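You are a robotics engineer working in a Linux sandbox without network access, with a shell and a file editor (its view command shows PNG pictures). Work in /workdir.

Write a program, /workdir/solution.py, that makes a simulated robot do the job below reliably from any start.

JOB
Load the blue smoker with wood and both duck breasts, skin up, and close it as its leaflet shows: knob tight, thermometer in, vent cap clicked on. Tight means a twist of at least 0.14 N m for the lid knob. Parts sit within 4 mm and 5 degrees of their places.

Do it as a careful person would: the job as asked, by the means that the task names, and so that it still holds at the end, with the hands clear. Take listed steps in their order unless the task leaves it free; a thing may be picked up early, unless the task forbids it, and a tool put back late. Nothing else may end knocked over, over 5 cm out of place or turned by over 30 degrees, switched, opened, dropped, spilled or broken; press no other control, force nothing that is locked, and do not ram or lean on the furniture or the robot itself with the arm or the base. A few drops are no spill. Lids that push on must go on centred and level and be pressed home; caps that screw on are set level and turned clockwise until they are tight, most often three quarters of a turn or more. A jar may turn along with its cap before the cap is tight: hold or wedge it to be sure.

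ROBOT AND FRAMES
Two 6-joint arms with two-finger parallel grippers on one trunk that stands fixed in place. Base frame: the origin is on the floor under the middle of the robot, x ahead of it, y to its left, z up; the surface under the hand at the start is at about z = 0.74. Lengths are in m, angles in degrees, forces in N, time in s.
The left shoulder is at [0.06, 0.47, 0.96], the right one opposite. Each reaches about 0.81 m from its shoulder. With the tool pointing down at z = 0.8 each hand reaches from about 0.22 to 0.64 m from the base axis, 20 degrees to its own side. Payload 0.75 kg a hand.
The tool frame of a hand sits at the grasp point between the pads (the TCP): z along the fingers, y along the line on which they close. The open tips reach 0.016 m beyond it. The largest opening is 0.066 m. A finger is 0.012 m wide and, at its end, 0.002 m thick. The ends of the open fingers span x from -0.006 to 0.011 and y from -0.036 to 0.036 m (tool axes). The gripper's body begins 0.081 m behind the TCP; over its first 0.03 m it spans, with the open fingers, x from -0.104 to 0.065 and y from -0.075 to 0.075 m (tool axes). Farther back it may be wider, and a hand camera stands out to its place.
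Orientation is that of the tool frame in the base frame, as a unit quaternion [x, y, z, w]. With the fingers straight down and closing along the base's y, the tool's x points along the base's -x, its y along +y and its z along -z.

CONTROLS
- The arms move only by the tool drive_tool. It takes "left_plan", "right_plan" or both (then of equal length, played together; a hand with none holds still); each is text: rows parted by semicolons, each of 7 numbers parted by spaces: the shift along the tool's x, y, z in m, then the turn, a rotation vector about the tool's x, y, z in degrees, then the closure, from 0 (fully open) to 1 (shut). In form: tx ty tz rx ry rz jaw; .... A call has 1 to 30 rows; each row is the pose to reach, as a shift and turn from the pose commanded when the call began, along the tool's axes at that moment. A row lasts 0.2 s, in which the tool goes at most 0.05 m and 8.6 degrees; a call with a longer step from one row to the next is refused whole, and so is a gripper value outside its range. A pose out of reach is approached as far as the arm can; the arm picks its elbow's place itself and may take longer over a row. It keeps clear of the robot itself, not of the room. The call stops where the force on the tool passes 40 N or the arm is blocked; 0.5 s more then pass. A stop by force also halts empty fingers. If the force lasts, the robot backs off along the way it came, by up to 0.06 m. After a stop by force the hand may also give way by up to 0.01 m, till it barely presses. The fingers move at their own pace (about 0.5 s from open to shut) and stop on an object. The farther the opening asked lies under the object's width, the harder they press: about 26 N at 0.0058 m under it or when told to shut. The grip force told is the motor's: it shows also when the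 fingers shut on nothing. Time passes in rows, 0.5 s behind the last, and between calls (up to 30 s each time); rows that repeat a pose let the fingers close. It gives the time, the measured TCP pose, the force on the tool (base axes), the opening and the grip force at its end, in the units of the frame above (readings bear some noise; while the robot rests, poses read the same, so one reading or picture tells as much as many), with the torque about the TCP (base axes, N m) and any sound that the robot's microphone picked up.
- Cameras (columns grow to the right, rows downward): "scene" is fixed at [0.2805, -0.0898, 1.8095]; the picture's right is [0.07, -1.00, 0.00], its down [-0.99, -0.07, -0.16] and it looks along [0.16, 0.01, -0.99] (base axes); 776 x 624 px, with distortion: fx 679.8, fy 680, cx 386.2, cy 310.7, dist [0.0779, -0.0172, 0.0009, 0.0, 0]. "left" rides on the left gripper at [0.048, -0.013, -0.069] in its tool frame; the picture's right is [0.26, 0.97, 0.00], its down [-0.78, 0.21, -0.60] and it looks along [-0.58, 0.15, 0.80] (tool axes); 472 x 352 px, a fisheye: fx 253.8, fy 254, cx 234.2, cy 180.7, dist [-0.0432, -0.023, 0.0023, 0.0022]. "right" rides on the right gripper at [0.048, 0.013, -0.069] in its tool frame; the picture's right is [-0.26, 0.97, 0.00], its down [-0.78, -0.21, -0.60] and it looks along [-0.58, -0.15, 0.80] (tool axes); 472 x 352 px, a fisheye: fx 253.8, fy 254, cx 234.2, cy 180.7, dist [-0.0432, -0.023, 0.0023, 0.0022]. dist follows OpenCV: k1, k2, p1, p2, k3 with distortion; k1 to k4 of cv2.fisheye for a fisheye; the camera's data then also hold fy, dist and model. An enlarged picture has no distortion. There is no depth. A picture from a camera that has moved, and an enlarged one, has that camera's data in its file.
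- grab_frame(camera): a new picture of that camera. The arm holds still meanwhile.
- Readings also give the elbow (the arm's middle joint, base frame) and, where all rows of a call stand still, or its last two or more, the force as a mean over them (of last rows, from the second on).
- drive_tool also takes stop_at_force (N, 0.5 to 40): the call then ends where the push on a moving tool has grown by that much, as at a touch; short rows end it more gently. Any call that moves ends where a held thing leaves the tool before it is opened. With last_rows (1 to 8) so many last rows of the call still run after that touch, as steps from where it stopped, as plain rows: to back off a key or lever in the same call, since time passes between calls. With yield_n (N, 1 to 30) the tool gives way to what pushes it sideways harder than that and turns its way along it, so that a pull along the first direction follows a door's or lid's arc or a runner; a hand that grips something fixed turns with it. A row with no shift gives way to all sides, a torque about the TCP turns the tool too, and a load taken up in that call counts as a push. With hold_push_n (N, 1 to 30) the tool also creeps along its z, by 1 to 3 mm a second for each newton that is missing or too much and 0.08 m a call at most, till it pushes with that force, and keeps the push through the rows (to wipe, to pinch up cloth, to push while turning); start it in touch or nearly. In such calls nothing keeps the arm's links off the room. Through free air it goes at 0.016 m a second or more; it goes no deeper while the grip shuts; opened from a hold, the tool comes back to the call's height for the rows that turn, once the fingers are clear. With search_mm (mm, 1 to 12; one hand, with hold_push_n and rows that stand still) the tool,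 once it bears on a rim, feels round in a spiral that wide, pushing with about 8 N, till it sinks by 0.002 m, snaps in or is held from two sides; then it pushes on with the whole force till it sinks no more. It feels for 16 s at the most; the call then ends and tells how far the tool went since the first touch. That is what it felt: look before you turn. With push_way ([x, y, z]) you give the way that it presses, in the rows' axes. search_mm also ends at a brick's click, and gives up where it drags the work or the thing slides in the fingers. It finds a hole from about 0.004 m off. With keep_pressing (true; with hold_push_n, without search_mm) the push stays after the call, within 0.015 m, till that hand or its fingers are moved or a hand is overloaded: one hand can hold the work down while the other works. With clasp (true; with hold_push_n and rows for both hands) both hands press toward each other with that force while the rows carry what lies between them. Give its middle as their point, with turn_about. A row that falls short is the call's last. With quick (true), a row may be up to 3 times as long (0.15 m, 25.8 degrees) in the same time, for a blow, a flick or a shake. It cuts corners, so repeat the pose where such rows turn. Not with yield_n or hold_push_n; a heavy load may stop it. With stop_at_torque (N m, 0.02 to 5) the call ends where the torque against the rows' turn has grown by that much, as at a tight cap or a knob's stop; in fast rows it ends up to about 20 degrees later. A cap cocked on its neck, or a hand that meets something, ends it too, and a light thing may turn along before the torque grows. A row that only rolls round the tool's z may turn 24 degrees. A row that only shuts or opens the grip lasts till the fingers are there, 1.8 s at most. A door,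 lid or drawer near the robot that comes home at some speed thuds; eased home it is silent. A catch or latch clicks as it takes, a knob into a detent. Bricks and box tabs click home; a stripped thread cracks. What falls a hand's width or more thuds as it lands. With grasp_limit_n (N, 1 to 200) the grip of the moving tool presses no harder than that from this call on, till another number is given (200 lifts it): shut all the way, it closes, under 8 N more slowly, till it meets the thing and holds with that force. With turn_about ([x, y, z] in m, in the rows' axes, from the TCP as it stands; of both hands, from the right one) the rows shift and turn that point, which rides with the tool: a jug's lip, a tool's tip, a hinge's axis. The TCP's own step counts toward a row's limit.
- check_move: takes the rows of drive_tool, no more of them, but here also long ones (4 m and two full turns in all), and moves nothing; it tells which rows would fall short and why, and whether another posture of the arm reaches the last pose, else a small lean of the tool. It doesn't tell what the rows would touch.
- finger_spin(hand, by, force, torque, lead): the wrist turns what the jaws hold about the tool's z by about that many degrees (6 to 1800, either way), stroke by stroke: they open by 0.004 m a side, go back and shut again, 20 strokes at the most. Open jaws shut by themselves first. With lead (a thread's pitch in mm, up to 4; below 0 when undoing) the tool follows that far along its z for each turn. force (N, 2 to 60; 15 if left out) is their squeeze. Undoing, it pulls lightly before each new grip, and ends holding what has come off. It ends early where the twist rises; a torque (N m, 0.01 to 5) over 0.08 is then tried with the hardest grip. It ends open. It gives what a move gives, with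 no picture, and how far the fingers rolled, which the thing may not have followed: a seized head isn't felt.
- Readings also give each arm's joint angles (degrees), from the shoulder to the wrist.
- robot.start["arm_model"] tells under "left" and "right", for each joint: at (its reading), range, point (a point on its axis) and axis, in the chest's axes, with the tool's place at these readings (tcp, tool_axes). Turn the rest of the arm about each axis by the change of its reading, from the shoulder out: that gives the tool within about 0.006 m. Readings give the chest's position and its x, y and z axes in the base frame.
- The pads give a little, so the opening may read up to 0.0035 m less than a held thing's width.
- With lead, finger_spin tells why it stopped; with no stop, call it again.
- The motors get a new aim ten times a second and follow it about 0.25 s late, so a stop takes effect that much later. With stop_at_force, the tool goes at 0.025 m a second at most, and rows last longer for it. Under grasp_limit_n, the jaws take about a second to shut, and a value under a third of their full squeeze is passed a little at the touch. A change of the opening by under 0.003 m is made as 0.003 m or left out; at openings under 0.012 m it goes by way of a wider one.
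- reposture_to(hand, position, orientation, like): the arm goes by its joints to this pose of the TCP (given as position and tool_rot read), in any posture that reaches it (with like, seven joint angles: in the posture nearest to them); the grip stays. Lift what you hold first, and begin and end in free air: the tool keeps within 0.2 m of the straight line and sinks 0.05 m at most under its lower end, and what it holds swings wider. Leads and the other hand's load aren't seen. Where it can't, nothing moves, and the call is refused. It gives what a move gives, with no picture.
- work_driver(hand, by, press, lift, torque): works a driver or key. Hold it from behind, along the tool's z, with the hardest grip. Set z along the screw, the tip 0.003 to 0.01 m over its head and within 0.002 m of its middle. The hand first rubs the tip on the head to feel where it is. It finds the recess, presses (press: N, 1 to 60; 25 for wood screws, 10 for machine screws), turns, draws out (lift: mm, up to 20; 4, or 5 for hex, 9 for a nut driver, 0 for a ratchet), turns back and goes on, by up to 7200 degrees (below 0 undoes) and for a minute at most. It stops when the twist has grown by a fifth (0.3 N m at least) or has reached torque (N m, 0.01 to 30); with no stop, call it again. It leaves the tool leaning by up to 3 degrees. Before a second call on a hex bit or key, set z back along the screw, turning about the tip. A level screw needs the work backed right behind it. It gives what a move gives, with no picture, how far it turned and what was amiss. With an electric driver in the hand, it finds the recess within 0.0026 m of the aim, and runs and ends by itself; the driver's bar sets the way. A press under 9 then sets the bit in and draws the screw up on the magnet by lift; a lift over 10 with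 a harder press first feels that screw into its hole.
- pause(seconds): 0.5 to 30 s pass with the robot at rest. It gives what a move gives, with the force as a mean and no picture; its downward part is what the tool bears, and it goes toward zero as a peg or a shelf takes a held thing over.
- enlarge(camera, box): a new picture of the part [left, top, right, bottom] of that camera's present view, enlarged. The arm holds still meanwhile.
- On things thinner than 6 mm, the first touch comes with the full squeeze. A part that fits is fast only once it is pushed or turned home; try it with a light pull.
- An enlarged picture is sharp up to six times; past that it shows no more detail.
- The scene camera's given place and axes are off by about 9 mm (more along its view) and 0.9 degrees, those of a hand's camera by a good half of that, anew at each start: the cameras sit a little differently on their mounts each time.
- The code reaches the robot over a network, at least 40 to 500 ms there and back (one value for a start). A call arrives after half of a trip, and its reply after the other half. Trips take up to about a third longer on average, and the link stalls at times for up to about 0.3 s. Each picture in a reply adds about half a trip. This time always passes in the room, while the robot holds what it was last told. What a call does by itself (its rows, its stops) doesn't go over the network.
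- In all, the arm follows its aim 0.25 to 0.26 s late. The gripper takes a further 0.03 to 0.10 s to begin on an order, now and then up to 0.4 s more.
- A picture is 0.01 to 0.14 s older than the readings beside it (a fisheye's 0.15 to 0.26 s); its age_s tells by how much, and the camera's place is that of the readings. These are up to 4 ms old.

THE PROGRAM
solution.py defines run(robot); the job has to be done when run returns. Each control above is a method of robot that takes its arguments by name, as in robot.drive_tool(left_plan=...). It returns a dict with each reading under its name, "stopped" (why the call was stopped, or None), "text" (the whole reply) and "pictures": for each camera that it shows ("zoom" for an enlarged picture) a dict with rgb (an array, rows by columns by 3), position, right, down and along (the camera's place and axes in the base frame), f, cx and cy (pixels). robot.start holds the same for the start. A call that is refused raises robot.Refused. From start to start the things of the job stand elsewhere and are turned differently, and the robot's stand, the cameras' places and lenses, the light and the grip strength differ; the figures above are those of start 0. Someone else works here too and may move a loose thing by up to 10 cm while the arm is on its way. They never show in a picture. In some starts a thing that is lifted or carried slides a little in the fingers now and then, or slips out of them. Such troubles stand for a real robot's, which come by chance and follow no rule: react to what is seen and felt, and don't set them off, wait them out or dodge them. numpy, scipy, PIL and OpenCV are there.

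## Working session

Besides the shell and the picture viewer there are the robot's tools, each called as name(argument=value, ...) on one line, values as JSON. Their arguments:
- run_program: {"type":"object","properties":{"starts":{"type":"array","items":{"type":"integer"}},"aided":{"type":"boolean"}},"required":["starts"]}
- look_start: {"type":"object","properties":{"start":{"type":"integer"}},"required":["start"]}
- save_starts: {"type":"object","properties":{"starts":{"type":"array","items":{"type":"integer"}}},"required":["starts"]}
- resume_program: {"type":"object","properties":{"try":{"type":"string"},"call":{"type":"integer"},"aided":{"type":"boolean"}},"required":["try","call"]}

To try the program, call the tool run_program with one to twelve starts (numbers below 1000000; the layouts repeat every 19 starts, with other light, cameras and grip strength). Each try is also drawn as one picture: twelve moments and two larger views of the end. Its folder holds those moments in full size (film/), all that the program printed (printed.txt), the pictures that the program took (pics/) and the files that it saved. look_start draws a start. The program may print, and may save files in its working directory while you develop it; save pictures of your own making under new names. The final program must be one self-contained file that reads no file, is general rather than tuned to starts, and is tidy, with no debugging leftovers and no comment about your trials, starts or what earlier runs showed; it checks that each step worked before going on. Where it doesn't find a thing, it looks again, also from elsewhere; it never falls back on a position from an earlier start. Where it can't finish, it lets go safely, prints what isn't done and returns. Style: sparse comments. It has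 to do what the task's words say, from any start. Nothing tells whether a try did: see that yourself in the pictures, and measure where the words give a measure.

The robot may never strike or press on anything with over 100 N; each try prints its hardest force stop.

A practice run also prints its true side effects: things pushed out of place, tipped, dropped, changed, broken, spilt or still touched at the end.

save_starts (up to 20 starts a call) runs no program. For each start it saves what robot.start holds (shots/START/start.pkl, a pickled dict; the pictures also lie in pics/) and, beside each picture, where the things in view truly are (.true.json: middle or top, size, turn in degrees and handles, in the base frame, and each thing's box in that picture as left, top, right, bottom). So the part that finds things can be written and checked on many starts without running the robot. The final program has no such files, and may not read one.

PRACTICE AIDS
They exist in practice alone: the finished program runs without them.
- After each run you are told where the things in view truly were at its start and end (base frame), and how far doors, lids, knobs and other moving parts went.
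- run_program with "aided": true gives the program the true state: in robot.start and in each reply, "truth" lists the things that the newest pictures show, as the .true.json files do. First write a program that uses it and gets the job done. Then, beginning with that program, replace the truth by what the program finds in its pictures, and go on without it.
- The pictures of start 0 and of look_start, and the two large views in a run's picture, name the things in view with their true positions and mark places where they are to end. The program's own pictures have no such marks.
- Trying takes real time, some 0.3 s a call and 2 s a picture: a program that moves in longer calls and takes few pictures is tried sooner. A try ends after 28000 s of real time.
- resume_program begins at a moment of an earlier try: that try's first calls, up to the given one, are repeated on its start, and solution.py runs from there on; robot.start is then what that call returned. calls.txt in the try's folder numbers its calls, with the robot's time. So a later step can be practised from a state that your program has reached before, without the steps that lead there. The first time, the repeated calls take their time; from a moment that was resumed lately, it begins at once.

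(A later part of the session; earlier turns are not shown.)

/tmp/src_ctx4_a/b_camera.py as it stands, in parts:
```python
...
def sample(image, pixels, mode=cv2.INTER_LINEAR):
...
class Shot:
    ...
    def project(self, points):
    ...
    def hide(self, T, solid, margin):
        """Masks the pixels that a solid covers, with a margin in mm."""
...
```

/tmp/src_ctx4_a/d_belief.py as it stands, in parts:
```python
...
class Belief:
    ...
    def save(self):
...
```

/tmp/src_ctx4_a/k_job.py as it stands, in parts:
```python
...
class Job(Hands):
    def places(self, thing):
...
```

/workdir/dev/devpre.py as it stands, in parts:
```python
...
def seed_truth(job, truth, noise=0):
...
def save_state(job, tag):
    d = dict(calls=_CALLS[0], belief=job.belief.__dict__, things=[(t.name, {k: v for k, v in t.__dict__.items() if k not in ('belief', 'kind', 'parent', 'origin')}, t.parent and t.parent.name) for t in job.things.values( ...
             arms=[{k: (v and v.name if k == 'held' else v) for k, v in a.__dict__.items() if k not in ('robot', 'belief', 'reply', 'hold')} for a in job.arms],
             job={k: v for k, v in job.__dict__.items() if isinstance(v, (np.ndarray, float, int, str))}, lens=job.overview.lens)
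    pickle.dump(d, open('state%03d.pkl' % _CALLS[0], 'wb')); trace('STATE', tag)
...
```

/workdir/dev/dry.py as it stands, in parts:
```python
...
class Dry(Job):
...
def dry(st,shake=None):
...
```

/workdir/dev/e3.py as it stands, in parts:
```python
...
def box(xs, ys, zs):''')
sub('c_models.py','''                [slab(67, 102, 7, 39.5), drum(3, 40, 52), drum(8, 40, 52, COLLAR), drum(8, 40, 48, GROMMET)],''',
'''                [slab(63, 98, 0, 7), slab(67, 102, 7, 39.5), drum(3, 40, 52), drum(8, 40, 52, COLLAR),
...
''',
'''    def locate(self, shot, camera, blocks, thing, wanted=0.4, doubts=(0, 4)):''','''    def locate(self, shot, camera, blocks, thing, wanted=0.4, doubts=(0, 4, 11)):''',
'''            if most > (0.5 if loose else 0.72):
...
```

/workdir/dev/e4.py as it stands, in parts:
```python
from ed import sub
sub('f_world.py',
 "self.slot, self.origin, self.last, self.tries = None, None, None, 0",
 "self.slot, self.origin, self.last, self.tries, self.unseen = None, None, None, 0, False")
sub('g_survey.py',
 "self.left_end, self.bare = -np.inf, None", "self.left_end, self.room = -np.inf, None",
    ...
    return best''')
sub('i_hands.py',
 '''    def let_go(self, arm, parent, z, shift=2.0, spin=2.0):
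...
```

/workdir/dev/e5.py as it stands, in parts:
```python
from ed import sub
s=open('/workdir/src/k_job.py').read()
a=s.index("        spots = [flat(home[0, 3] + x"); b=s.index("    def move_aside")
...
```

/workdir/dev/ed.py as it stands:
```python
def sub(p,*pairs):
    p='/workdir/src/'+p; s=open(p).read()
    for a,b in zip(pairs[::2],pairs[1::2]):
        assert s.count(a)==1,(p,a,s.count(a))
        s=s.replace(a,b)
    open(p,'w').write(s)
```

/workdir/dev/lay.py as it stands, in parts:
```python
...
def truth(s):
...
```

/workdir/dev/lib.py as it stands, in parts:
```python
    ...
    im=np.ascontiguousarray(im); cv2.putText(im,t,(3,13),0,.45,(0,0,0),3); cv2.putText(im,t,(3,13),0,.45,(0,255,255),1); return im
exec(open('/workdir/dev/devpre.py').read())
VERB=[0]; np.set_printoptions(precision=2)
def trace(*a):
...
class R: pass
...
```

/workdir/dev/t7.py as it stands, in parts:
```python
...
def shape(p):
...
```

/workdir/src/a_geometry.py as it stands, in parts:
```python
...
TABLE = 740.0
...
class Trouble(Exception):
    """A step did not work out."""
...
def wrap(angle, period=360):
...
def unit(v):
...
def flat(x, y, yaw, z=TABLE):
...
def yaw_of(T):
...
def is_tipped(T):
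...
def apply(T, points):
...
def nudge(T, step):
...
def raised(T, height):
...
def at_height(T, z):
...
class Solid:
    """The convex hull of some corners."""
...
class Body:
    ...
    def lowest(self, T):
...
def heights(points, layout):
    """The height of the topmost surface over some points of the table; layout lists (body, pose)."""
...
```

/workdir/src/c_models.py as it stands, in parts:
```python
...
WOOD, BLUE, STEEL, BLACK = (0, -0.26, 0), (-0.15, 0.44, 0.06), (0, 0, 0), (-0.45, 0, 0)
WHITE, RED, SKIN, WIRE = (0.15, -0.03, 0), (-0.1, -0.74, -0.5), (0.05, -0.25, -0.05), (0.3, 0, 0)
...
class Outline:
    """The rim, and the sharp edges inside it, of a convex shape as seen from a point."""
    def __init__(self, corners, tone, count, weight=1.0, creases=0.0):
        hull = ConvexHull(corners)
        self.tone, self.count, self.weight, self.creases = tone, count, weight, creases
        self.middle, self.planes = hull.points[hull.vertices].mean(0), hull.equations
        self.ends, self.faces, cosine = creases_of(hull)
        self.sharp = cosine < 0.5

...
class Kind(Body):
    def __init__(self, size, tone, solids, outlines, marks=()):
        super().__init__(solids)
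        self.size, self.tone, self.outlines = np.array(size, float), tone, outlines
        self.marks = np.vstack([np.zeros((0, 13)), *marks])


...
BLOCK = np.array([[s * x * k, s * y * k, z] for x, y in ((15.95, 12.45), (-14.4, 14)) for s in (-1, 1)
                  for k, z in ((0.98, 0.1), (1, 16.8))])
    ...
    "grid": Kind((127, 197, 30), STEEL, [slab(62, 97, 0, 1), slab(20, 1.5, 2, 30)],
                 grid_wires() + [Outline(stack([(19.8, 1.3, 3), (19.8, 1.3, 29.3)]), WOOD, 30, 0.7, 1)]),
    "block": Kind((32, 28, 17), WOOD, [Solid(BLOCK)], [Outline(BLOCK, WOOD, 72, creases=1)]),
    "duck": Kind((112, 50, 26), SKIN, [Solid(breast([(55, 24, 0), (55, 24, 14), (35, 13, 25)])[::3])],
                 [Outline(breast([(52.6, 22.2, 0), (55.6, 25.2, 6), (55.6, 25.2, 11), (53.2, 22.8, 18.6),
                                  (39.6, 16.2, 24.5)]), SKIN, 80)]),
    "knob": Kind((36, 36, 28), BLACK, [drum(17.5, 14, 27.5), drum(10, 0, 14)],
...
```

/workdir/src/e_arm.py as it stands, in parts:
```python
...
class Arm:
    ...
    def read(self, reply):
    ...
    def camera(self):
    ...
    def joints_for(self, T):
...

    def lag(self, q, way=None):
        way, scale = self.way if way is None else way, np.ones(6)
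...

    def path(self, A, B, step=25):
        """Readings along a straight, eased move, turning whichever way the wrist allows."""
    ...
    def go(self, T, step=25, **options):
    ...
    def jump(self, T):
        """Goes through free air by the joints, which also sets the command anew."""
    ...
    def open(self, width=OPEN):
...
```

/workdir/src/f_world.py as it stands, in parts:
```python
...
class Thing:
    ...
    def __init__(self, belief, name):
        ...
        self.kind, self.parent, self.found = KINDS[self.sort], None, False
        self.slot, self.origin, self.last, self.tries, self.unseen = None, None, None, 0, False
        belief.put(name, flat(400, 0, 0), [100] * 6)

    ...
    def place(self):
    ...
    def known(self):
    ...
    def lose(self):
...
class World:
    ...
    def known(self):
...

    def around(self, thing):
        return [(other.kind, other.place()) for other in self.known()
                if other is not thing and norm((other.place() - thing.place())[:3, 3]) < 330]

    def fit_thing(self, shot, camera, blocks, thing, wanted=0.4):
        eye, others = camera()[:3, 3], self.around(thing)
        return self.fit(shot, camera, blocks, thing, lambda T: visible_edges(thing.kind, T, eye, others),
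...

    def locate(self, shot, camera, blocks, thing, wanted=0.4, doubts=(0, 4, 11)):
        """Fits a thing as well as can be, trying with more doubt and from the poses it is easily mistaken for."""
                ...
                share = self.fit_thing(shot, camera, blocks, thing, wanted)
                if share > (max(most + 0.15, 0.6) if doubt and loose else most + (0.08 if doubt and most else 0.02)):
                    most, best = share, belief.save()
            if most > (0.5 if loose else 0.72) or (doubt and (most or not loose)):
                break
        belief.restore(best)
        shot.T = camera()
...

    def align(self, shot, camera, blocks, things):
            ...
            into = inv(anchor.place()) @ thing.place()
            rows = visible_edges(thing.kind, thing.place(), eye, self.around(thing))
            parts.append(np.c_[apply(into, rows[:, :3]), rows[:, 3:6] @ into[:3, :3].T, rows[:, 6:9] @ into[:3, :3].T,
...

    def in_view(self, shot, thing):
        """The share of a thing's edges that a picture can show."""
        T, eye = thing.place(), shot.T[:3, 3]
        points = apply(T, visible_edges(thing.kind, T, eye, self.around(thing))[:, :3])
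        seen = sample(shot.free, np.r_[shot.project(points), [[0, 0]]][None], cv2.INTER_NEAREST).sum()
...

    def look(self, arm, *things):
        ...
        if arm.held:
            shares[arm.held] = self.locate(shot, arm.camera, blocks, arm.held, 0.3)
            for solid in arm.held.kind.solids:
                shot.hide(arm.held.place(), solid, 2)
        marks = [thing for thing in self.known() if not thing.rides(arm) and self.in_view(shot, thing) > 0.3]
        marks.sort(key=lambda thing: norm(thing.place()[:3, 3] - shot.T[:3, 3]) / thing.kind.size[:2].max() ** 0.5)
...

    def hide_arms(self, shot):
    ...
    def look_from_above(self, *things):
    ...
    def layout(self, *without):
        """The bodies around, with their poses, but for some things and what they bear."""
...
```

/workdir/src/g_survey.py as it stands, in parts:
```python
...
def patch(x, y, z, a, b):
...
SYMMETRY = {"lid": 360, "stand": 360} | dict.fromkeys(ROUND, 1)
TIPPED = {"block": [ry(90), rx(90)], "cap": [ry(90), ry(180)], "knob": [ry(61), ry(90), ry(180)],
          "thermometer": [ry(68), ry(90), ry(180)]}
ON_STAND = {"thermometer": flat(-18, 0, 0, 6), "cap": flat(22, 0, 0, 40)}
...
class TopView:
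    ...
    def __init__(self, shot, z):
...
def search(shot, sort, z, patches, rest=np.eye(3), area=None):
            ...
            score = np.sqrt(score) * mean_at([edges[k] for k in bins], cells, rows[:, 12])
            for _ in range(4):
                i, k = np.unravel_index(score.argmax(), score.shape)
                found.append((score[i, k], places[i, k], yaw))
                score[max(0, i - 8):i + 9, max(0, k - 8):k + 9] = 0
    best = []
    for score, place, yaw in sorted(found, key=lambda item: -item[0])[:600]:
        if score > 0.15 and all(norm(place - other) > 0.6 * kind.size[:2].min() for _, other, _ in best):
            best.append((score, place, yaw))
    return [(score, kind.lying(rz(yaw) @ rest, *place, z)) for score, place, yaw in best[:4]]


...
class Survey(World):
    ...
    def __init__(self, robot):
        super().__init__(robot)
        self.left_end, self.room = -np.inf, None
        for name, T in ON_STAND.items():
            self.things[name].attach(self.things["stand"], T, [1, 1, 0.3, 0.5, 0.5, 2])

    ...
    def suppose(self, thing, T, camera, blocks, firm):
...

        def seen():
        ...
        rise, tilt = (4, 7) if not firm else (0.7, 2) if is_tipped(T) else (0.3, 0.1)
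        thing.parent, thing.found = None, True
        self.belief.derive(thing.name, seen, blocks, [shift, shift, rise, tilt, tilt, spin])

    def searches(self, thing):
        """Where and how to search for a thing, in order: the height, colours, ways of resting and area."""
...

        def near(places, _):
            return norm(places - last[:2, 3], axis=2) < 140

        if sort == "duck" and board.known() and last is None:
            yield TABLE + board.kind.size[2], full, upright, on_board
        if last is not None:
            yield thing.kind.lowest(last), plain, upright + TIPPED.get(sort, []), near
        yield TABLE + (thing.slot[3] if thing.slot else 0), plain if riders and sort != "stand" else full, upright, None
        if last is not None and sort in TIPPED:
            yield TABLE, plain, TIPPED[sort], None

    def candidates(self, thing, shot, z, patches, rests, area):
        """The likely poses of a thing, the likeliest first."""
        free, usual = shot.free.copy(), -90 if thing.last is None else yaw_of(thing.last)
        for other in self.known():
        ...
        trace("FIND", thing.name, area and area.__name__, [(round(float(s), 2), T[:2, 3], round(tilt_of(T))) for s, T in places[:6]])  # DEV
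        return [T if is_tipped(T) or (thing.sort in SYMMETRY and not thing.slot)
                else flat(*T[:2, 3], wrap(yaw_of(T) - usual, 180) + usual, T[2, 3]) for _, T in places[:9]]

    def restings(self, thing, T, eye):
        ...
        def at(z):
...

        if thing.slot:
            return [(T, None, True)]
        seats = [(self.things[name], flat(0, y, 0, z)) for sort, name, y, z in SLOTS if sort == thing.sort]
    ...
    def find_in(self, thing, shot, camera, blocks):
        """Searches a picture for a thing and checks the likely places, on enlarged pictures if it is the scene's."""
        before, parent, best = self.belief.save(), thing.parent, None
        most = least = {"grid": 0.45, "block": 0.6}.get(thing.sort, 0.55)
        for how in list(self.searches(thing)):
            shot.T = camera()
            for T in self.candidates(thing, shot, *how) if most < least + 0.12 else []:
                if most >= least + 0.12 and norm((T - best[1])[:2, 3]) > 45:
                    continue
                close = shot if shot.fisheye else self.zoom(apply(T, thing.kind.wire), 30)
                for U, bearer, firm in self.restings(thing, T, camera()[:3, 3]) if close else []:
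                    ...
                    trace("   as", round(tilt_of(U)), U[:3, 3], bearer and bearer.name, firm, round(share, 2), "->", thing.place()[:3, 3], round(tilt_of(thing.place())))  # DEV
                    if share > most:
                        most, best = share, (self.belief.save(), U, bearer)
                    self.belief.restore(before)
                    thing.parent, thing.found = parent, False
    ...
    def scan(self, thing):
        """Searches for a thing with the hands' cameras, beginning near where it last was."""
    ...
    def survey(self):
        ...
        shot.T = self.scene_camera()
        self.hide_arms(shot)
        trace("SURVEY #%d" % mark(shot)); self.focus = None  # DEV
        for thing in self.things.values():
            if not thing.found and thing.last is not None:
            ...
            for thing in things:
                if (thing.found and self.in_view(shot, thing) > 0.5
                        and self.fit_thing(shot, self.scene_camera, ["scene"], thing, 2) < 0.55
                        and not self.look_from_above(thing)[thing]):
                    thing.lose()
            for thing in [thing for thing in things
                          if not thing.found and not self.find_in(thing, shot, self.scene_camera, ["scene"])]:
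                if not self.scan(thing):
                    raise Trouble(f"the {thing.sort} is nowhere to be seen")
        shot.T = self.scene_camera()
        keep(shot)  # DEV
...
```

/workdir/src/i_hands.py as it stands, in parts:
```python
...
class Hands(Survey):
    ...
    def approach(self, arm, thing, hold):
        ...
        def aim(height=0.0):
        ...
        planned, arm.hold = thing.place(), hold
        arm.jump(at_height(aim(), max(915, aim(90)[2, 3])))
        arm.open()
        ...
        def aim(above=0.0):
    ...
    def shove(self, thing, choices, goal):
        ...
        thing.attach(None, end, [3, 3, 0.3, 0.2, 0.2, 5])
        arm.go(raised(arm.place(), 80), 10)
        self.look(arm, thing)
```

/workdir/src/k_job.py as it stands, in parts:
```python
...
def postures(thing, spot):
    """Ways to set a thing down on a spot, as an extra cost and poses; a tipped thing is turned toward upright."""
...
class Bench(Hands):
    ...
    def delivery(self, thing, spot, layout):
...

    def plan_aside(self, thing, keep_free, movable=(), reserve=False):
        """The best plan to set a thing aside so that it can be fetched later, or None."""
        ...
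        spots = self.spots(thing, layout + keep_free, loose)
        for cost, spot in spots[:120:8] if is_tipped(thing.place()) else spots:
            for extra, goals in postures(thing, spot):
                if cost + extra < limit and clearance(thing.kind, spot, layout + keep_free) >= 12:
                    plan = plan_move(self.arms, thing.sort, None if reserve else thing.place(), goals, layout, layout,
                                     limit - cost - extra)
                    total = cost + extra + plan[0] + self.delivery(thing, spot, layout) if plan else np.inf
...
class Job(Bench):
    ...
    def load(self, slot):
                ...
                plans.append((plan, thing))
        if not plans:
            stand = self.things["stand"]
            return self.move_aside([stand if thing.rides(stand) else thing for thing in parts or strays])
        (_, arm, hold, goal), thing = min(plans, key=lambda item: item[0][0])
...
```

View /workdir/dev/v.png

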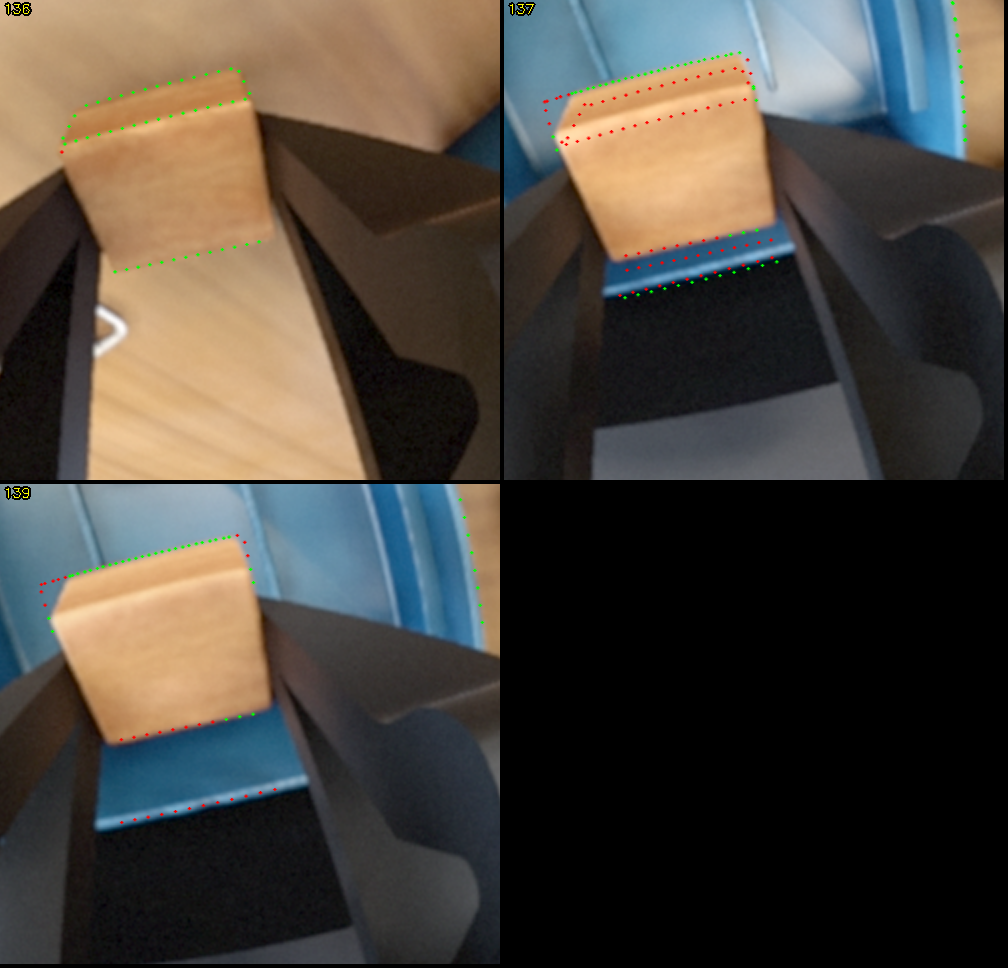

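```bash
cd /workdir/dev; cat > /tmp/e1.py <<'EOF'
from ed import sub
sub('c_models.py',
'''    def __init__(self, size, tone, solids, outlines, marks=()):
        super().__init__(solids)
        self.size, self.tone, self.outlines = np.array(size, float), tone, outlines
        self.marks = np.vstack([np.zeros((0, 13)), *marks])
''','''    def __init__(self, size, tone, solids, outlines, marks=(), least=0.55):
        super().__init__(solids)
        self.size, self.tone, self.outlines = np.array(size, float), tone, outlines
        self.marks = np.vstack([np.zeros((0, 13)), *marks])
        self.least = least  # the share of its edges that a true match shows
''',
'''WOOD, 30, 0.7, 1)]),
    "block": Kind((32, 28, 17), WOOD, [Solid(BLOCK)], [Outline(BLOCK, WOOD, 72, creases=1)]),''',
'''WOOD, 30, 0.7, 1)], least=0.45),
    "block": Kind((32, 28, 17), WOOD, [Solid(BLOCK)], [Outline(BLOCK, WOOD, 72, creases=1)], least=0.6),''',
'''(39.6, 16.2, 24.5)]), SKIN, 80)]),''','''(39.6, 16.2, 24.5)]), SKIN, 80)], least=0.45),''',
'''        self.tone, self.count, self.weight, self.creases = tone, count, weight, creases
''','''        self.corners, self.tone, self.count, self.weight, self.creases = corners, tone, count, weight, creases
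''')
sub('f_world.py',
'''        self.slot, self.origin, self.last, self.tries, self.unseen = None, None, None, 0, False
''','''        self.slot = self.origin = self.last = self.sighting = None
        self.tries, self.unseen, self.sought = 0, False, False
''',
'''    def around(self, thing):
        return [(other.kind, other.place()) for other in self.known()
                if other is not thing and norm((other.place() - thing.place())[:3, 3]) < 330]
''','''    def around(self, thing, shot):
        """What may hide a thing in a picture; a hand's own load is masked instead."""
        return [(other.kind, other.place()) for other in self.known()
                if other is not thing and norm((other.place() - thing.place())[:3, 3]) < 330
                and not (shot.fisheye and isinstance(other.parent, Arm))]
''',
'''camera()[:3, 3], self.around(thing)''','''camera()[:3, 3], self.around(thing, shot)''',
'''thing.place(), eye, self.around(thing))''','''thing.place(), eye, self.around(thing, shot))''',
'''T, eye, self.around(thing))''','''T, eye, self.around(thing, shot))''',
'''wanted=0.4, doubts=(0, 4, 11)):''','''wanted=0.4, doubts=(0, 4)):''',
'''                if share > (max(most + 0.15, 0.6) if doubt and loose else most + (0.08 if doubt and most else 0.02)):
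                    most, best = share, belief.save()
            if most > (0.5 if loose else 0.72) or (doubt and (most or not loose)):
                break
''','''                margin = 0.02 if not (doubt and most) else 0.15 if loose else 0.08
                if share > most + margin and (share > thing.kind.least + 0.05 or not (doubt and loose)):
                    most, best = share, belief.save()
            if most > (0.5 if loose and not doubt else 0.72):
                break
''',
'''arm.held, 0.3)
            for solid in arm.held.kind.solids:
                shot.hide(arm.held.place(), solid, 2)
''','''arm.held, 0.3, (0, 2, 5, 11))
            wired = arm.held.sort == "grid"
            for part in arm.held.kind.outlines if wired else arm.held.kind.solids:
                shot.hide(arm.held.place(), part, 1.2 if wired else 2)
''')
sub('e_arm.py',
'''    def lag(self, q, way=None):''','''    def over(self, T, z):
        """The pose T at another height, drawn toward the shoulder as far as the reach demands."""
        back = unit(np.r_[[60, 470 * self.side] - T[:2, 3], np.zeros(4)])
        for pull in range(0, 150, 10):
            U = nudge(at_height(T, z), pull * back)
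            q = self.joints_for(U)
            if q is not None and q[2] > 36:
                return U
        return at_height(T, z)

    def lag(self, q, way=None):''')
sub('i_hands.py',
'''arm.jump(at_height(aim(), max(915, aim(90)[2, 3])))''','''arm.jump(arm.over(aim(), max(915, aim(90)[2, 3])))''',
'''        arm.go(raised(arm.place(), 80), 10)
''','''        arm.go(arm.over(arm.place(), TABLE + 120), 10)
''')
sub('g_survey.py',
'''        for _ in range(4):
            try:
                if arm.place()[2, 3] < z - 8:
                    arm.go(at_height(arm.place(), z), 20)
            except Stopped:
                if arm.held:
                    raise
''','''        for _ in range(4):
            with suppress(Stopped):
                if arm.place()[2, 3] < z - 8:
                    arm.go(arm.over(arm.place(), z), 20)
''',
'''        self.left_end, self.room = -np.inf, None
''','''        self.left_end, self.room, self.sighting = -np.inf, None, None
''',
'''        def near(places, _):
            return norm(places - last[:2, 3], axis=2) < 140

        if sort == "duck" and board.known() and last is None:
            yield TABLE + board.kind.size[2], full, upright, on_board
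        if last is not None:
            yield thing.kind.lowest(last), plain, upright + TIPPED.get(sort, []), near
        yield TABLE + (thing.slot[3] if thing.slot else 0), plain if riders and sort != "stand" else full, upright, None
        if last is not None and sort in TIPPED:
            yield TABLE, plain, TIPPED[sort], None
''','''        if sort == "duck" and board.known() and last is None:
            yield TABLE + board.kind.size[2], full, upright, on_board
        if last is not None:
            z = thing.kind.lowest(last)
            yield z, plain, upright + TIPPED.get(sort, []), self.trail(thing, z, 140)
        z = TABLE + (thing.slot[3] if thing.slot else 0)
        area = None if last is None else self.trail(thing, z, np.inf)
        yield z, plain if riders and sort != "stand" else full, upright, area
        if last is not None and sort in TIPPED:
            yield z, plain, TIPPED[sort], area
''',
'''    def searches(self, thing):''','''    def trail(self, thing, z, reach):
        """Where a lost thing can be: where it was, or within reach where the table has changed since it was seen."""
        still = norm(cv2.GaussianBlur(self.sighting - thing.sighting, (0, 0), 1.5), axis=2) < 0.06
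        still = cv2.erode(still.astype("u1"), np.ones((int(thing.kind.size[:2].min() * 0.64) | 1,) * 2))

        def area(places, _):
            pixels = self.overview.project(np.dstack([places, np.full(places.shape[:2], z + thing.kind.size[2] / 2)]))
            way = norm(places - thing.last[:2, 3], axis=2)
            return (way < 15) | ((way < reach) & (sample(still, pixels, cv2.INTER_NEAREST) == 0))

        return area

    def searches(self, thing):''',
'''        """The likely poses of a thing, the likeliest first."""''','''        """The likely poses of a thing with their scores, the likeliest first."""''',
'''        return [T if is_tipped(T) or (thing.sort in SYMMETRY and not thing.slot)
                else flat(*T[:2, 3], wrap(yaw_of(T) - usual, 180) + usual, T[2, 3]) for _, T in places[:9]]''',
'''        return [(score, T if is_tipped(T) or (thing.sort in SYMMETRY and not thing.slot)
                 else flat(*T[:2, 3], wrap(yaw_of(T) - usual, 180) + usual, T[2, 3])) for score, T in places[:9]]''',
'''        if thing.slot:
            return [(T, None, True)]''','''        if thing.slot or (thing.last is None and thing.sort not in ON_STAND):
            return [(T, None, True)]''',
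'''        most = least = {"grid": 0.45, "block": 0.6}.get(thing.sort, 0.55)
        for how in list(self.searches(thing)):
            shot.T = camera()
            for T in self.candidates(thing, shot, *how) if most < least + 0.12 else []:
                if most >= least + 0.12 and norm((T - best[1])[:2, 3]) > 45:
                    continue
''','''        most, sure = 0, False
        for how in list(self.searches(thing)):
            shot.T = camera()
            for score, T in [] if sure else self.candidates(thing, shot, *how):
                if sure and norm((T - best[1])[:2, 3]) > 45:
                    continue
''',
'''                    if share > most:
                        most, best = share, (self.belief.save(), U, bearer)
''','''                    if share > thing.kind.least and share + score / 2 > most:
                        most, best = share + score / 2, (self.belief.save(), U, bearer)
                        sure = share > thing.kind.least + 0.12
''',
'''            thing.parent, thing.found = None, True
            if bearer:''','''            thing.parent, thing.found, thing.sighting, thing.sought = None, True, self.sighting, False
            if bearer:''',
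'''        self.hide_arms(shot)
        trace("SURVEY''','''        self.hide_arms(shot)
        self.sighting = np.where(shot.free[..., None], shot.tones, np.nan)
        trace("SURVEY''',
'''                if (thing.found and self.in_view(shot, thing) > 0.5
                        and self.fit_thing(shot, self.scene_camera, ["scene"], thing, 2) < 0.55
                        and not self.look_from_above(thing)[thing]):
                    thing.lose()
            for thing in [thing for thing in things
                          if not thing.found and not self.find_in(thing, shot, self.scene_camera, ["scene"])]:
                if not self.scan(thing):
                    raise Trouble(f"the {thing.sort} is nowhere to be seen")
''','''                if thing.found and self.in_view(shot, thing) > 0.5:
                    if (self.fit_thing(shot, self.scene_camera, ["scene"], thing, 2) > 0.55
                            or self.look_from_above(thing)[thing]):
                        thing.sighting = self.sighting
                    else:
                        thing.lose()
            for thing in [thing for thing in things
                          if not thing.found and not self.find_in(thing, shot, self.scene_camera, ["scene"])]:
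                if not thing.sought and not self.scan(thing):
                    thing.sought = thing.last is not None and thing.sort not in ("pan", "lid")  # it may be covered
                    if not thing.sought:
                        raise Trouble(f"the {thing.sort} is nowhere to be seen")
''')
EOF
python3 /tmp/e1.py; grep -n "def candidates" -A 14 ../src/g_survey.py
```

```text
184:    def candidates(self, thing, shot, z, patches, rests, area):
185-        """The likely poses of a thing, the likeliest first."""
186-        free, usual = shot.free.copy(), -90 if thing.last is None else yaw_of(thing.last)
187-        for other in self.known():
188-            if other.sort == thing.sort or not (area or (other.sort, thing.sort) == ("board", "duck")):
189-                for solid in other.kind.solids:
190-                    shot.hide(other.place(), solid, 0)
191-        places = [place for rest in rests for place in search(shot, thing.sort, z, patches, rest, area)]
192-        places.sort(key=lambda place: -place[0])
193-        shot.free = free
194-        trace("FIND", thing.name, area and area.__name__, [(round(float(s), 2), T[:2, 3], round(tilt_of(T))) for s, T in places[:6]])  # DEV
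195-        return [T if is_tipped(T) or (thing.sort in SYMMETRY and not thing.slot)
196-                else flat(*T[:2, 3], wrap(yaw_of(T) - usual, 180) + usual, T[2, 3]) for _, T in places[:9]]
197-
198-    def restings(self, thing, T, eye):Traceback (most recent call last):
  File "/tmp/e1.py", line 1, in <module>
    from ed import sub
ModuleNotFoundError: No module named 'ed'
```

```bash
cd /workdir/dev; python3 - <<'EOF'
s=open('/tmp/e1.py').read()
s=s.replace("""'''        if thing.slot:
            return [(T, None, True)]''','''        if thing.slot or (thing.last is None and thing.sort not in ON_STAND):
            return [(T, None, True)]''',""","""'''        poses = [at(z)]
''','''        if thing.last is None:
            return [(at(z) if firm else T, None, True)]
        poses = [at(z)]
''',""")
s=s.replace("""        self.slot = self.origin = self.last = self.sighting = None
        self.tries, self.unseen, self.sought = 0, False, False""","""        self.slot, self.origin, self.last, self.sighting = None, None, None, np.nan
        self.tries, self.unseen, self.sought = 0, False, False""")
open('/tmp/e1.py','w').write(s)
EOF
PYTHONPATH=. python3 /tmp/e1.py
cat > /tmp/e2.py <<'EOF'
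from ed import sub
sub('k_job.py',
'''        for cost, spot in spots[:120:8] if is_tipped(thing.place()) else spots:
            for extra, goals in postures(thing, spot):
''','''        for cost, spot in spots[:120:8] if is_tipped(thing.place()) else spots:
            if cost < limit:
                cost += self.hurdle(thing, spot, layout) / 4
            for extra, goals in postures(thing, spot):
''',
'''    def plan_aside(self''','''    def hurdle(self, thing, spot, layout):
        """How high a thing has to be lifted on the straight way to a spot."""
        here = thing.place()
        foot = thing.kind.middle + patch(0, 0, 0, *thing.kind.size[:2] / 2 + 8)
        ends = [apply(T, foot) for T in (here, spot)]
        way = np.linspace(*ends, int(norm(spot[:2, 3] - here[:2, 3]) / 12) + 2)[1:].reshape(-1, 3)
        return max(0, heights(way[way[:, 0] > 185], layout).max() - thing.kind.lowest(here))

    def plan_aside(self''',
'''        if not plans:
            stand = self.things["stand"]
''','''        if not parts and not strays:
            for thing in self.things.values():
                thing.sought = False
            raise Trouble(f"the {slot[0]} is nowhere to be seen")
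        if not plans:
            stand = self.things["stand"]
''')
EOF
PYTHONPATH=. python3 /tmp/e2.py
python3 - <<'EOF'
p='/workdir/dev/devpre.py'; s=open(p).read()
s=s.replace("if k not in ('belief', 'kind', 'parent', 'origin')}","if k not in ('belief', 'kind', 'parent', 'origin', 'sighting')}")
s=s.replace("if isinstance(v, (np.ndarray, float, int, str))}","if isinstance(v, (np.ndarray, float, int, str)) and k != 'sighting'}")
open(p,'w').write(s)
EOF
nproc; time python3 dry.py 2>&1 | cut -c1-420
```

```text
2
0 7s stand>r(0,0,8)(305,-275,-90)c0 block 1>r(-93,0,8)(305,10,-79)c0 guard>r(-90,20,10)(335,-500,0)c1 drag pan r(90,35,8)(582,-124) drag pan r(0,6,7)(322,-124) drag pan r(0,0,7)(298,-124) bl:r(0,8)66/95 bl:r(0,8)104/103 bl:r(0,8)99/111 gu:r(0,10)137/103 gr:r(0,10)60/102 du:r(20,8)57/110 du:l(20,8)99/57 li:l(25,10)64/57 kn:r(0,8)119/100 ca:r(0,8)131/110 th:r(0,8)126/86 stand>r(180,20,8)(474,-138,-90)c1 drag stand r(0,
1 12s stand>r(0,0,8)(380,-500,-90)c0 block 1>r(87,5,4.5)(245,-185,79)c5 guard>r(90,30,10)(305,-365,-90)c7 drag pan l(92,45,8)(589,-31) drag pan r(90,35,8)(588,-50) drag pan r(180,20,7)(346,-50) drag pan r(0,10,7)(298,-50) bl:r(0,8)123/75 bl:r(0,8)106/85 bl:r(0,8)114/93 gu:r(0,10)138/85 gr:r(0,10)67/84 du:l(15,8)105/64 du:l(5,8)85/65 li:l(10,10)61/62 kn:r(0,8)129/82 ca:r(0,8)126/92 th:r(0,8)127/66 stand>r(180,10,8)(47
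2 12s stand>r(0,0,8)(365,-185,-90)c0 block 1>l(177,5,8)(335,115,99)c0 guard>r(90,30,10)(320,-485,180)c3 drag pan l(92,45,8)(587,-27) drag pan r(180,25,7)(346,-27) drag pan r(0,15,7)(298,-27) bl:r(0,8)120/68 bl:r(0,8)114/78 bl:l(0,8)96/70 gu:r(0,10)140/78 gr:r(0,10)73/77 du:l(10,8)86/63 du:l(0,8)102/66 li:l(15,10)62/58 kn:r(0,8)131/75 ca:r(0,8)107/86 th:r(0,8)101/58 stand>r(0,10,8)(484,-84,-82)c0 drag stand r(-179,25,
3 10s stand>r(180,0,8)(305,-200,-90)c0 block 2>l(-3,15,8)(320,100,-69)c1 guard>r(-91,20,10)(305,-470,90)c4 drag pan l(92,45,8)(572,-31) drag pan r(180,20,7)(344,-31) drag pan r(0,15,7)(298,-31) bl:r(0,8)104/69 bl:r(0,8)93/79 bl:l(0,8)94/68 gu:r(0,10)143/80 gr:r(10,10)57/64 du:l(10,8)116/62 du:l(0,8)82/65 li:l(10,10)66/68 kn:r(0,8)137/76 ca:r(0,8)120/87 th:r(0,8)114/60 stand>r(0,5,8)(472,-89,-90)c0 home [-36.   0. -17
4 20s stand>r(0,0,8)(425,-200,-90)c0 block 1>l(87,0,8)(335,85,-20)c0 block 2>r(177,20,8)(290,130,-132)c5 block 3>r(-3,30,8)(380,-455,55)c4 guard>r(90,0,10)(305,-275,0)c0 drag pan l(92,45,8)(597,-23) drag pan r(90,40,8)(593,-52) drag pan r(180,20,7)(347,-52) drag pan r(0,10,7)(298,-52) bl:r(0,8)128/76 bl:l(10,8)97/64 bl:l(5,8)100/63 gu:r(0,10)128/85 gr:r(10,10)58/73 du:l(15,8)109/63 du:l(5,8)76/64 li:l(10,10)59/62 kn:
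5 11s stand>r(0,20,8)(395,-155,-90)c1 block 3>l(-3,0,8)(260,130,-24)c0 drag guard r(89,45,10)(482,-48) guard>r(-90,15,10)(305,-365,180)c1 drag pan l(91,40,8)(582,0) drag pan l(-1,25,7)(345,0) drag pan l(0,25,7)(298,0) bl:l(5,8)113/64 bl:r(0,8)100/69 bl:l(20,4.5)86/66 gu:r(0,10)139/70 gr:r(20,10)58/93 du:l(5,8)88/66 du:l(0,8)106/76 li:l(5,10)65/72 kn:r(0,8)112/66 ca:r(0,8)96/77 th:r(0,8)89/47 stand>r(0,20,8)(477,7,-90
6 7s stand>l(180,5,8)(275,175,-90)c1 block 1>r(-3,0,8)(425,-125,80)c0 block 2>l(-93,0,8)(290,280,125)c0 drag guard l(91,45,10)(478,16) !!! there is no room for the guard
7 11s stand>r(0,5,8)(380,-395,-90)c0 knob>r(60,0,8)(290,-155,-139)c0 block 1>r(-3,25,8)(305,100,112)c2 guard>r(90,35,10)(305,-260,-90)c5 drag pan l(92,45,8)(580,-35) drag pan r(-179,20,7)(345,-35) drag pan r(0,15,7)(298,-35) bl:r(0,8)100/70 bl:l(5,8)101/64 bl:r(15,8)93/82 gu:r(0,10)126/81 gr:r(10,10)56/66 du:l(10,8)90/60 du:l(0,8)106/63 li:l(10,10)61/66 kn:r(0,8)111/77 ca:r(0,8)126/88 th:r(0,8)124/61 stand>r(180,20,8
8 8s stand>r(0,0,8)(425,-275,-90)c0 block 1>r(177,0,8)(320,10,2)c0 block 2>r(-3,5,8)(260,-260,157)c0 block 3>r(87,5,8)(245,10,43)c0 guard>r(-90,15,10)(305,-440,90)c1 drag pan r(89,30,8)(575,-122) drag pan r(0,6,7)(321,-122) drag pan r(0,0,7)(298,-122) bl:r(5,8)69/96 bl:r(0,8)134/102 bl:r(5,8)78/109 gu:r(0,10)142/103 gr:r(0,10)62/101 du:r(20,8)59/110 du:l(20,8)102/58 li:l(30,10)66/62 kn:r(0,8)125/99 ca:r(0,8)107/109 t
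9 15s stand>l(0,5,8)(425,130,-90)c1 knob>r(-165,0,8)(245,-140,-60)c0 block 1>r(-3,0,8)(425,-140,140)c0 block 2>l(87,0,8)(245,145,137)c1 drag guard r(89,45,10)(452,-1) guard>r(-91,20,10)(335,-320,0)c2 drag pan l(92,31,8)(568,1) drag pan l(0,25,7)(343,1) drag pan l(0,25,7)(298,1) bl:r(5,8)75/63 bl:r(0,8)104/69 bl:l(5,8)116/77 gu:r(0,10)128/69 gr:r(20,10)50/93 du:l(5,8)112/66 du:l(0,8)119/76 li:l(5,10)65/72 kn:r(0,8)114
10 14s stand>l(0,0,8)(260,160,-90)c0 block 1>r(-3,20,8)(410,-125,74)c2 drag guard l(91,45,10)(469,24) guard>r(90,30,10)(305,-335,-90)c7 drag pan l(89,40,8)(589,17) drag pan l(1,30,7)(347,17) drag pan l(0,20,7)(298,17) bl:r(10,8)88/60 bl:l(0,8)115/75 bl:r(0,8)87/73 gu:r(0,10)136/64 gr:r(35,10)44/100 du:l(0,8)108/65 du:l(0,8)91/81 li:l(5,10)65/78 kn:r(0,8)110/60 ca:l(0,8)111/83 th:l(0,8)119/55 stand>l(0,10,8)(472,49,-9
11 16s stand>r(0,5,8)(260,-215,-90)c0 block 2>r(-3,0,8)(395,-185,-4)c0 guard>r(90,30,10)(335,-500,180)c3 drag pan l(92,45,8)(582,-33) drag pan r(90,35,8)(579,-52) drag pan r(180,20,7)(345,-52) drag pan r(0,10,7)(298,-52) bl:r(0,8)98/76 bl:r(0,8)117/85 bl:l(5,8)89/63 gu:r(0,10)137/85 gr:r(0,10)69/84 du:l(15,8)109/63 du:l(5,8)81/64 li:l(10,10)62/62 kn:r(0,8)137/82 ca:r(0,8)129/92 th:r(0,8)123/67 stand>r(0,15,8)(479,-32
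12 10s stand>l(180,15,8)(290,220,-90)c1 block 1>r(-3,0,8)(335,-140,169)c0 drag guard l(91,45,10)(474,16) guard>r(89,30,10)(335,-440,180)c4 drag pan l(90,40,8)(580,0) drag pan l(-1,25,7)(345,0) drag pan l(0,25,7)(298,0) bl:r(5,8)96/63 bl:r(0,8)98/69 bl:r(0,8)121/79 gu:r(0,10)137/70 gr:r(30,10)47/101 du:l(5,8)106/66 du:l(0,8)123/76 li:l(5,10)66/73 kn:l(0,8)106/66 ca:l(0,8)119/76 th:l(0,8)126/47 stand>l(180,20,8)(472,22
13 11s stand>l(0,0,8)(275,145,-90)c0 knob>r(45,0,8)(260,-140,-124)c0 drag guard l(91,45,10)(459,12) guard>r(-91,20,10)(335,-395,180)c3 drag pan l(90,40,8)(580,0) drag pan r(-179,25,7)(345,0) drag pan l(0,25,7)(298,0) bl:r(5,8)78/63 bl:r(0,8)98/70 bl:r(0,8)123/79 gu:r(0,10)135/70 gr:r(26,10)42/98 du:l(5,8)106/66 du:l(0,8)121/76 li:l(5,10)66/72 kn:r(0,8)112/66 ca:l(0,8)106/78 th:l(0,8)115/47 stand>l(180,10,8)(479,58,-8
14 12s stand>l(0,0,8)(260,190,-90)c0 knob>r(0,0,8)(275,-140,84)c0 block 2>r(87,10,8)(425,-125,-65)c0 drag guard l(91,45,10)(455,6) guard>r(-91,20,10)(335,-410,180)c3 drag pan l(91,35,8)(578,3) drag pan l(-1,25,7)(345,3) drag pan l(0,25,7)(298,3) bl:r(5,8)102/62 bl:r(0,8)80/69 bl:r(0,8)122/78 gu:r(0,10)136/69 gr:r(20,10)56/93 du:l(5,8)108/67 du:l(0,8)117/77 li:l(0,10)66/68 kn:r(0,8)110/65 ca:l(0,8)117/79 th:l(0,8)125/
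15 11s stand>r(180,5,8)(425,-245,-90)c0 knob>r(180,0,8)(245,-200,-32)c0 block 2>r(-93,5,8)(230,-305,-89)c0 guard>r(90,35,10)(335,-470,180)c5 drag pan l(92,45,8)(585,-30) drag pan r(90,35,8)(580,-62) drag pan r(0,15,7)(321,-62) drag pan r(0,0,7)(298,-62) bl:r(0,8)113/79 bl:r(0,8)131/88 bl:r(5,8)143/95 gu:r(0,10)137/88 gr:r(15,10)57/104 du:l(15,8)119/59 du:l(10,8)88/67 li:l(15,10)66/66 kn:r(0,8)126/85 ca:r(0,8)103/95 t
16 16s stand>l(180,10,8)(275,175,-90)c0 knob>r(0,0,8)(260,-110,68)c0 block 1>r(-3,0,8)(410,-110,129)c0 block 2>r(-3,0,8)(335,-320,4)c0 drag guard l(91,45,10)(470,13) guard>r(89,30,10)(305,-215,-90)c4 block 3>r(-3,0,8)(335,-110,99)c0 drag pan l(91,35,8)(582,18) drag pan l(0,25,7)(345,18) drag pan l(0,20,7)(298,18) bl:r(10,8)124/60 bl:r(0,8)79/63 bl:r(0,8)94/73 gu:r(0,10)119/64 gr:r(20,10)55/89 du:l(0,8)124/66 du:l(0,8
17 12s stand>r(180,5,8)(260,-245,-90)c0 block 1>r(-3,0,8)(335,-215,10)c0 block 3>r(-3,0,8)(425,-230,41)c0 guard>r(89,25,10)(335,-485,0)c5 drag pan l(92,45,8)(595,-12) drag pan r(89,40,8)(581,-101) drag pan r(0,6,7)(322,-101) drag pan r(0,0,7)(298,-101) bl:r(0,8)114/88 bl:r(0,8)98/98 bl:r(0,8)132/106 gu:r(0,10)137/98 gr:r(15,10)51/81 du:r(15,8)61/102 du:l(15,8)115/59 li:l(20,10)69/59 kn:r(0,8)113/95 ca:r(0,8)134/104 t
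18 6s stand>r(180,0,8)(260,10,-90)c0 guard>r(-90,20,10)(305,-410,0)c1 drag pan r(90,35,8)(582,-144) drag pan r(0,6,7)(322,-144) drag pan r(0,0,7)(298,-144) bl:r(0,8)114/98 bl:r(0,8)102/107 bl:r(5,8)60/117 gu:r(0,10)142/107 gr:r(0,10)65/106 du:r(20,8)61/113 du:l(25,8)98/56 li:l(30,10)67/57 kn:r(0,8)127/104 ca:r(0,8)79/114 th:r(0,8)66/90 stand>r(180,0,8)(488,-162,-104)c0 drag stand r(0,10,0)(436,-162) home [-44.   0. -
real	3m42.840s
user	3m41.844s
sys	0m0.161s
```

```bash
cd /workdir/dev; cat > /tmp/t.py <<'EOF'
import sys; sys.path.insert(0,'/workdir/dev')
from dry import *
old=Dry.plan_aside
def pa(s,t,kf,mov=(),res=False):
    p=old(s,t,kf,mov,res); print('  aside',t.name,res,t.place()[:2,3].round(),p and (round(p[0],1),p[1].name,p[3][:2,3],round(yaw_of(p[3]))))
    if t.sort=='guard' and not p:
        lay=s.layout(t,*mov); sp=s.spots(t,lay+kf); print(len(sp),[(round(c,1),T[:2,3],round(yaw_of(T)),round(s.hurdle(t,T,lay)),round(s.delivery(t,T,lay),1)) for c,T in sp[:12]])
    return p
Dry.plan_aside=pa
dry(6)
r=R(); r.start=pickle.load(open(f'/workdir/shots/6/start.pkl','rb')); j=Dry(r); seed_truth(j,truth(6))
print({t.name:t.place()[:2,3].round() for t in j.known()})
EOF
python3 /tmp/t.py
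```

```text
  aside guard True [608.  16.] (0.0, 'right', array([ 260., -185.]), 180)
  aside stand False [414.  24.] (np.float64(1.0), 'left', array([275., 175.]), -90)
  aside guard True [608.  16.] (0.0, 'right', array([ 260., -185.]), 180)
  aside block 1 False [375. -54.] (0.0, 'right', array([ 425., -125.]), 80)
  aside guard True [608.  16.] (0.0, 'right', array([ 260., -185.]), 180)
  aside block 2 False [431. 106.] (np.float64(0.0), 'left', array([290., 280.]), 125)
  aside guard True [608.  16.] (0.0, 'right', array([ 260., -185.]), 180)
  aside guard False [608.  16.] None
0 []
  aside guard True [478.  16.] (0.0, 'right', array([ 260., -185.]), 180)
  aside guard False [478.  16.] None
0 []
6 9s stand>l(180,5,8)(275,175,-90)c1 block 1>r(-3,0,8)(425,-125,80)c0 block 2>l(-93,0,8)(290,280,125)c0 drag guard l(91,45,10)(478,16) !!! there is no room for the guard
{'lid': array([592., 356.]), 'pan': array([589., 183.]), 'stand': array([414.,  24.]), 'thermometer': array([426.,  38.]), 'cap': array([400.,   7.]), 'guard': array([608.,  16.]), 'grid': array([ 606., -142.]), 'board': array([415., 302.]), 'duck 1': array([416., 374.]), 'duck 2': array([414., 230.]), 'knob': array([ 344., -227.]), 'block 1': array([375., -54.]), 'block 2': array([431., 106.]), 'block 3': array([ 367., -139.])}
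```

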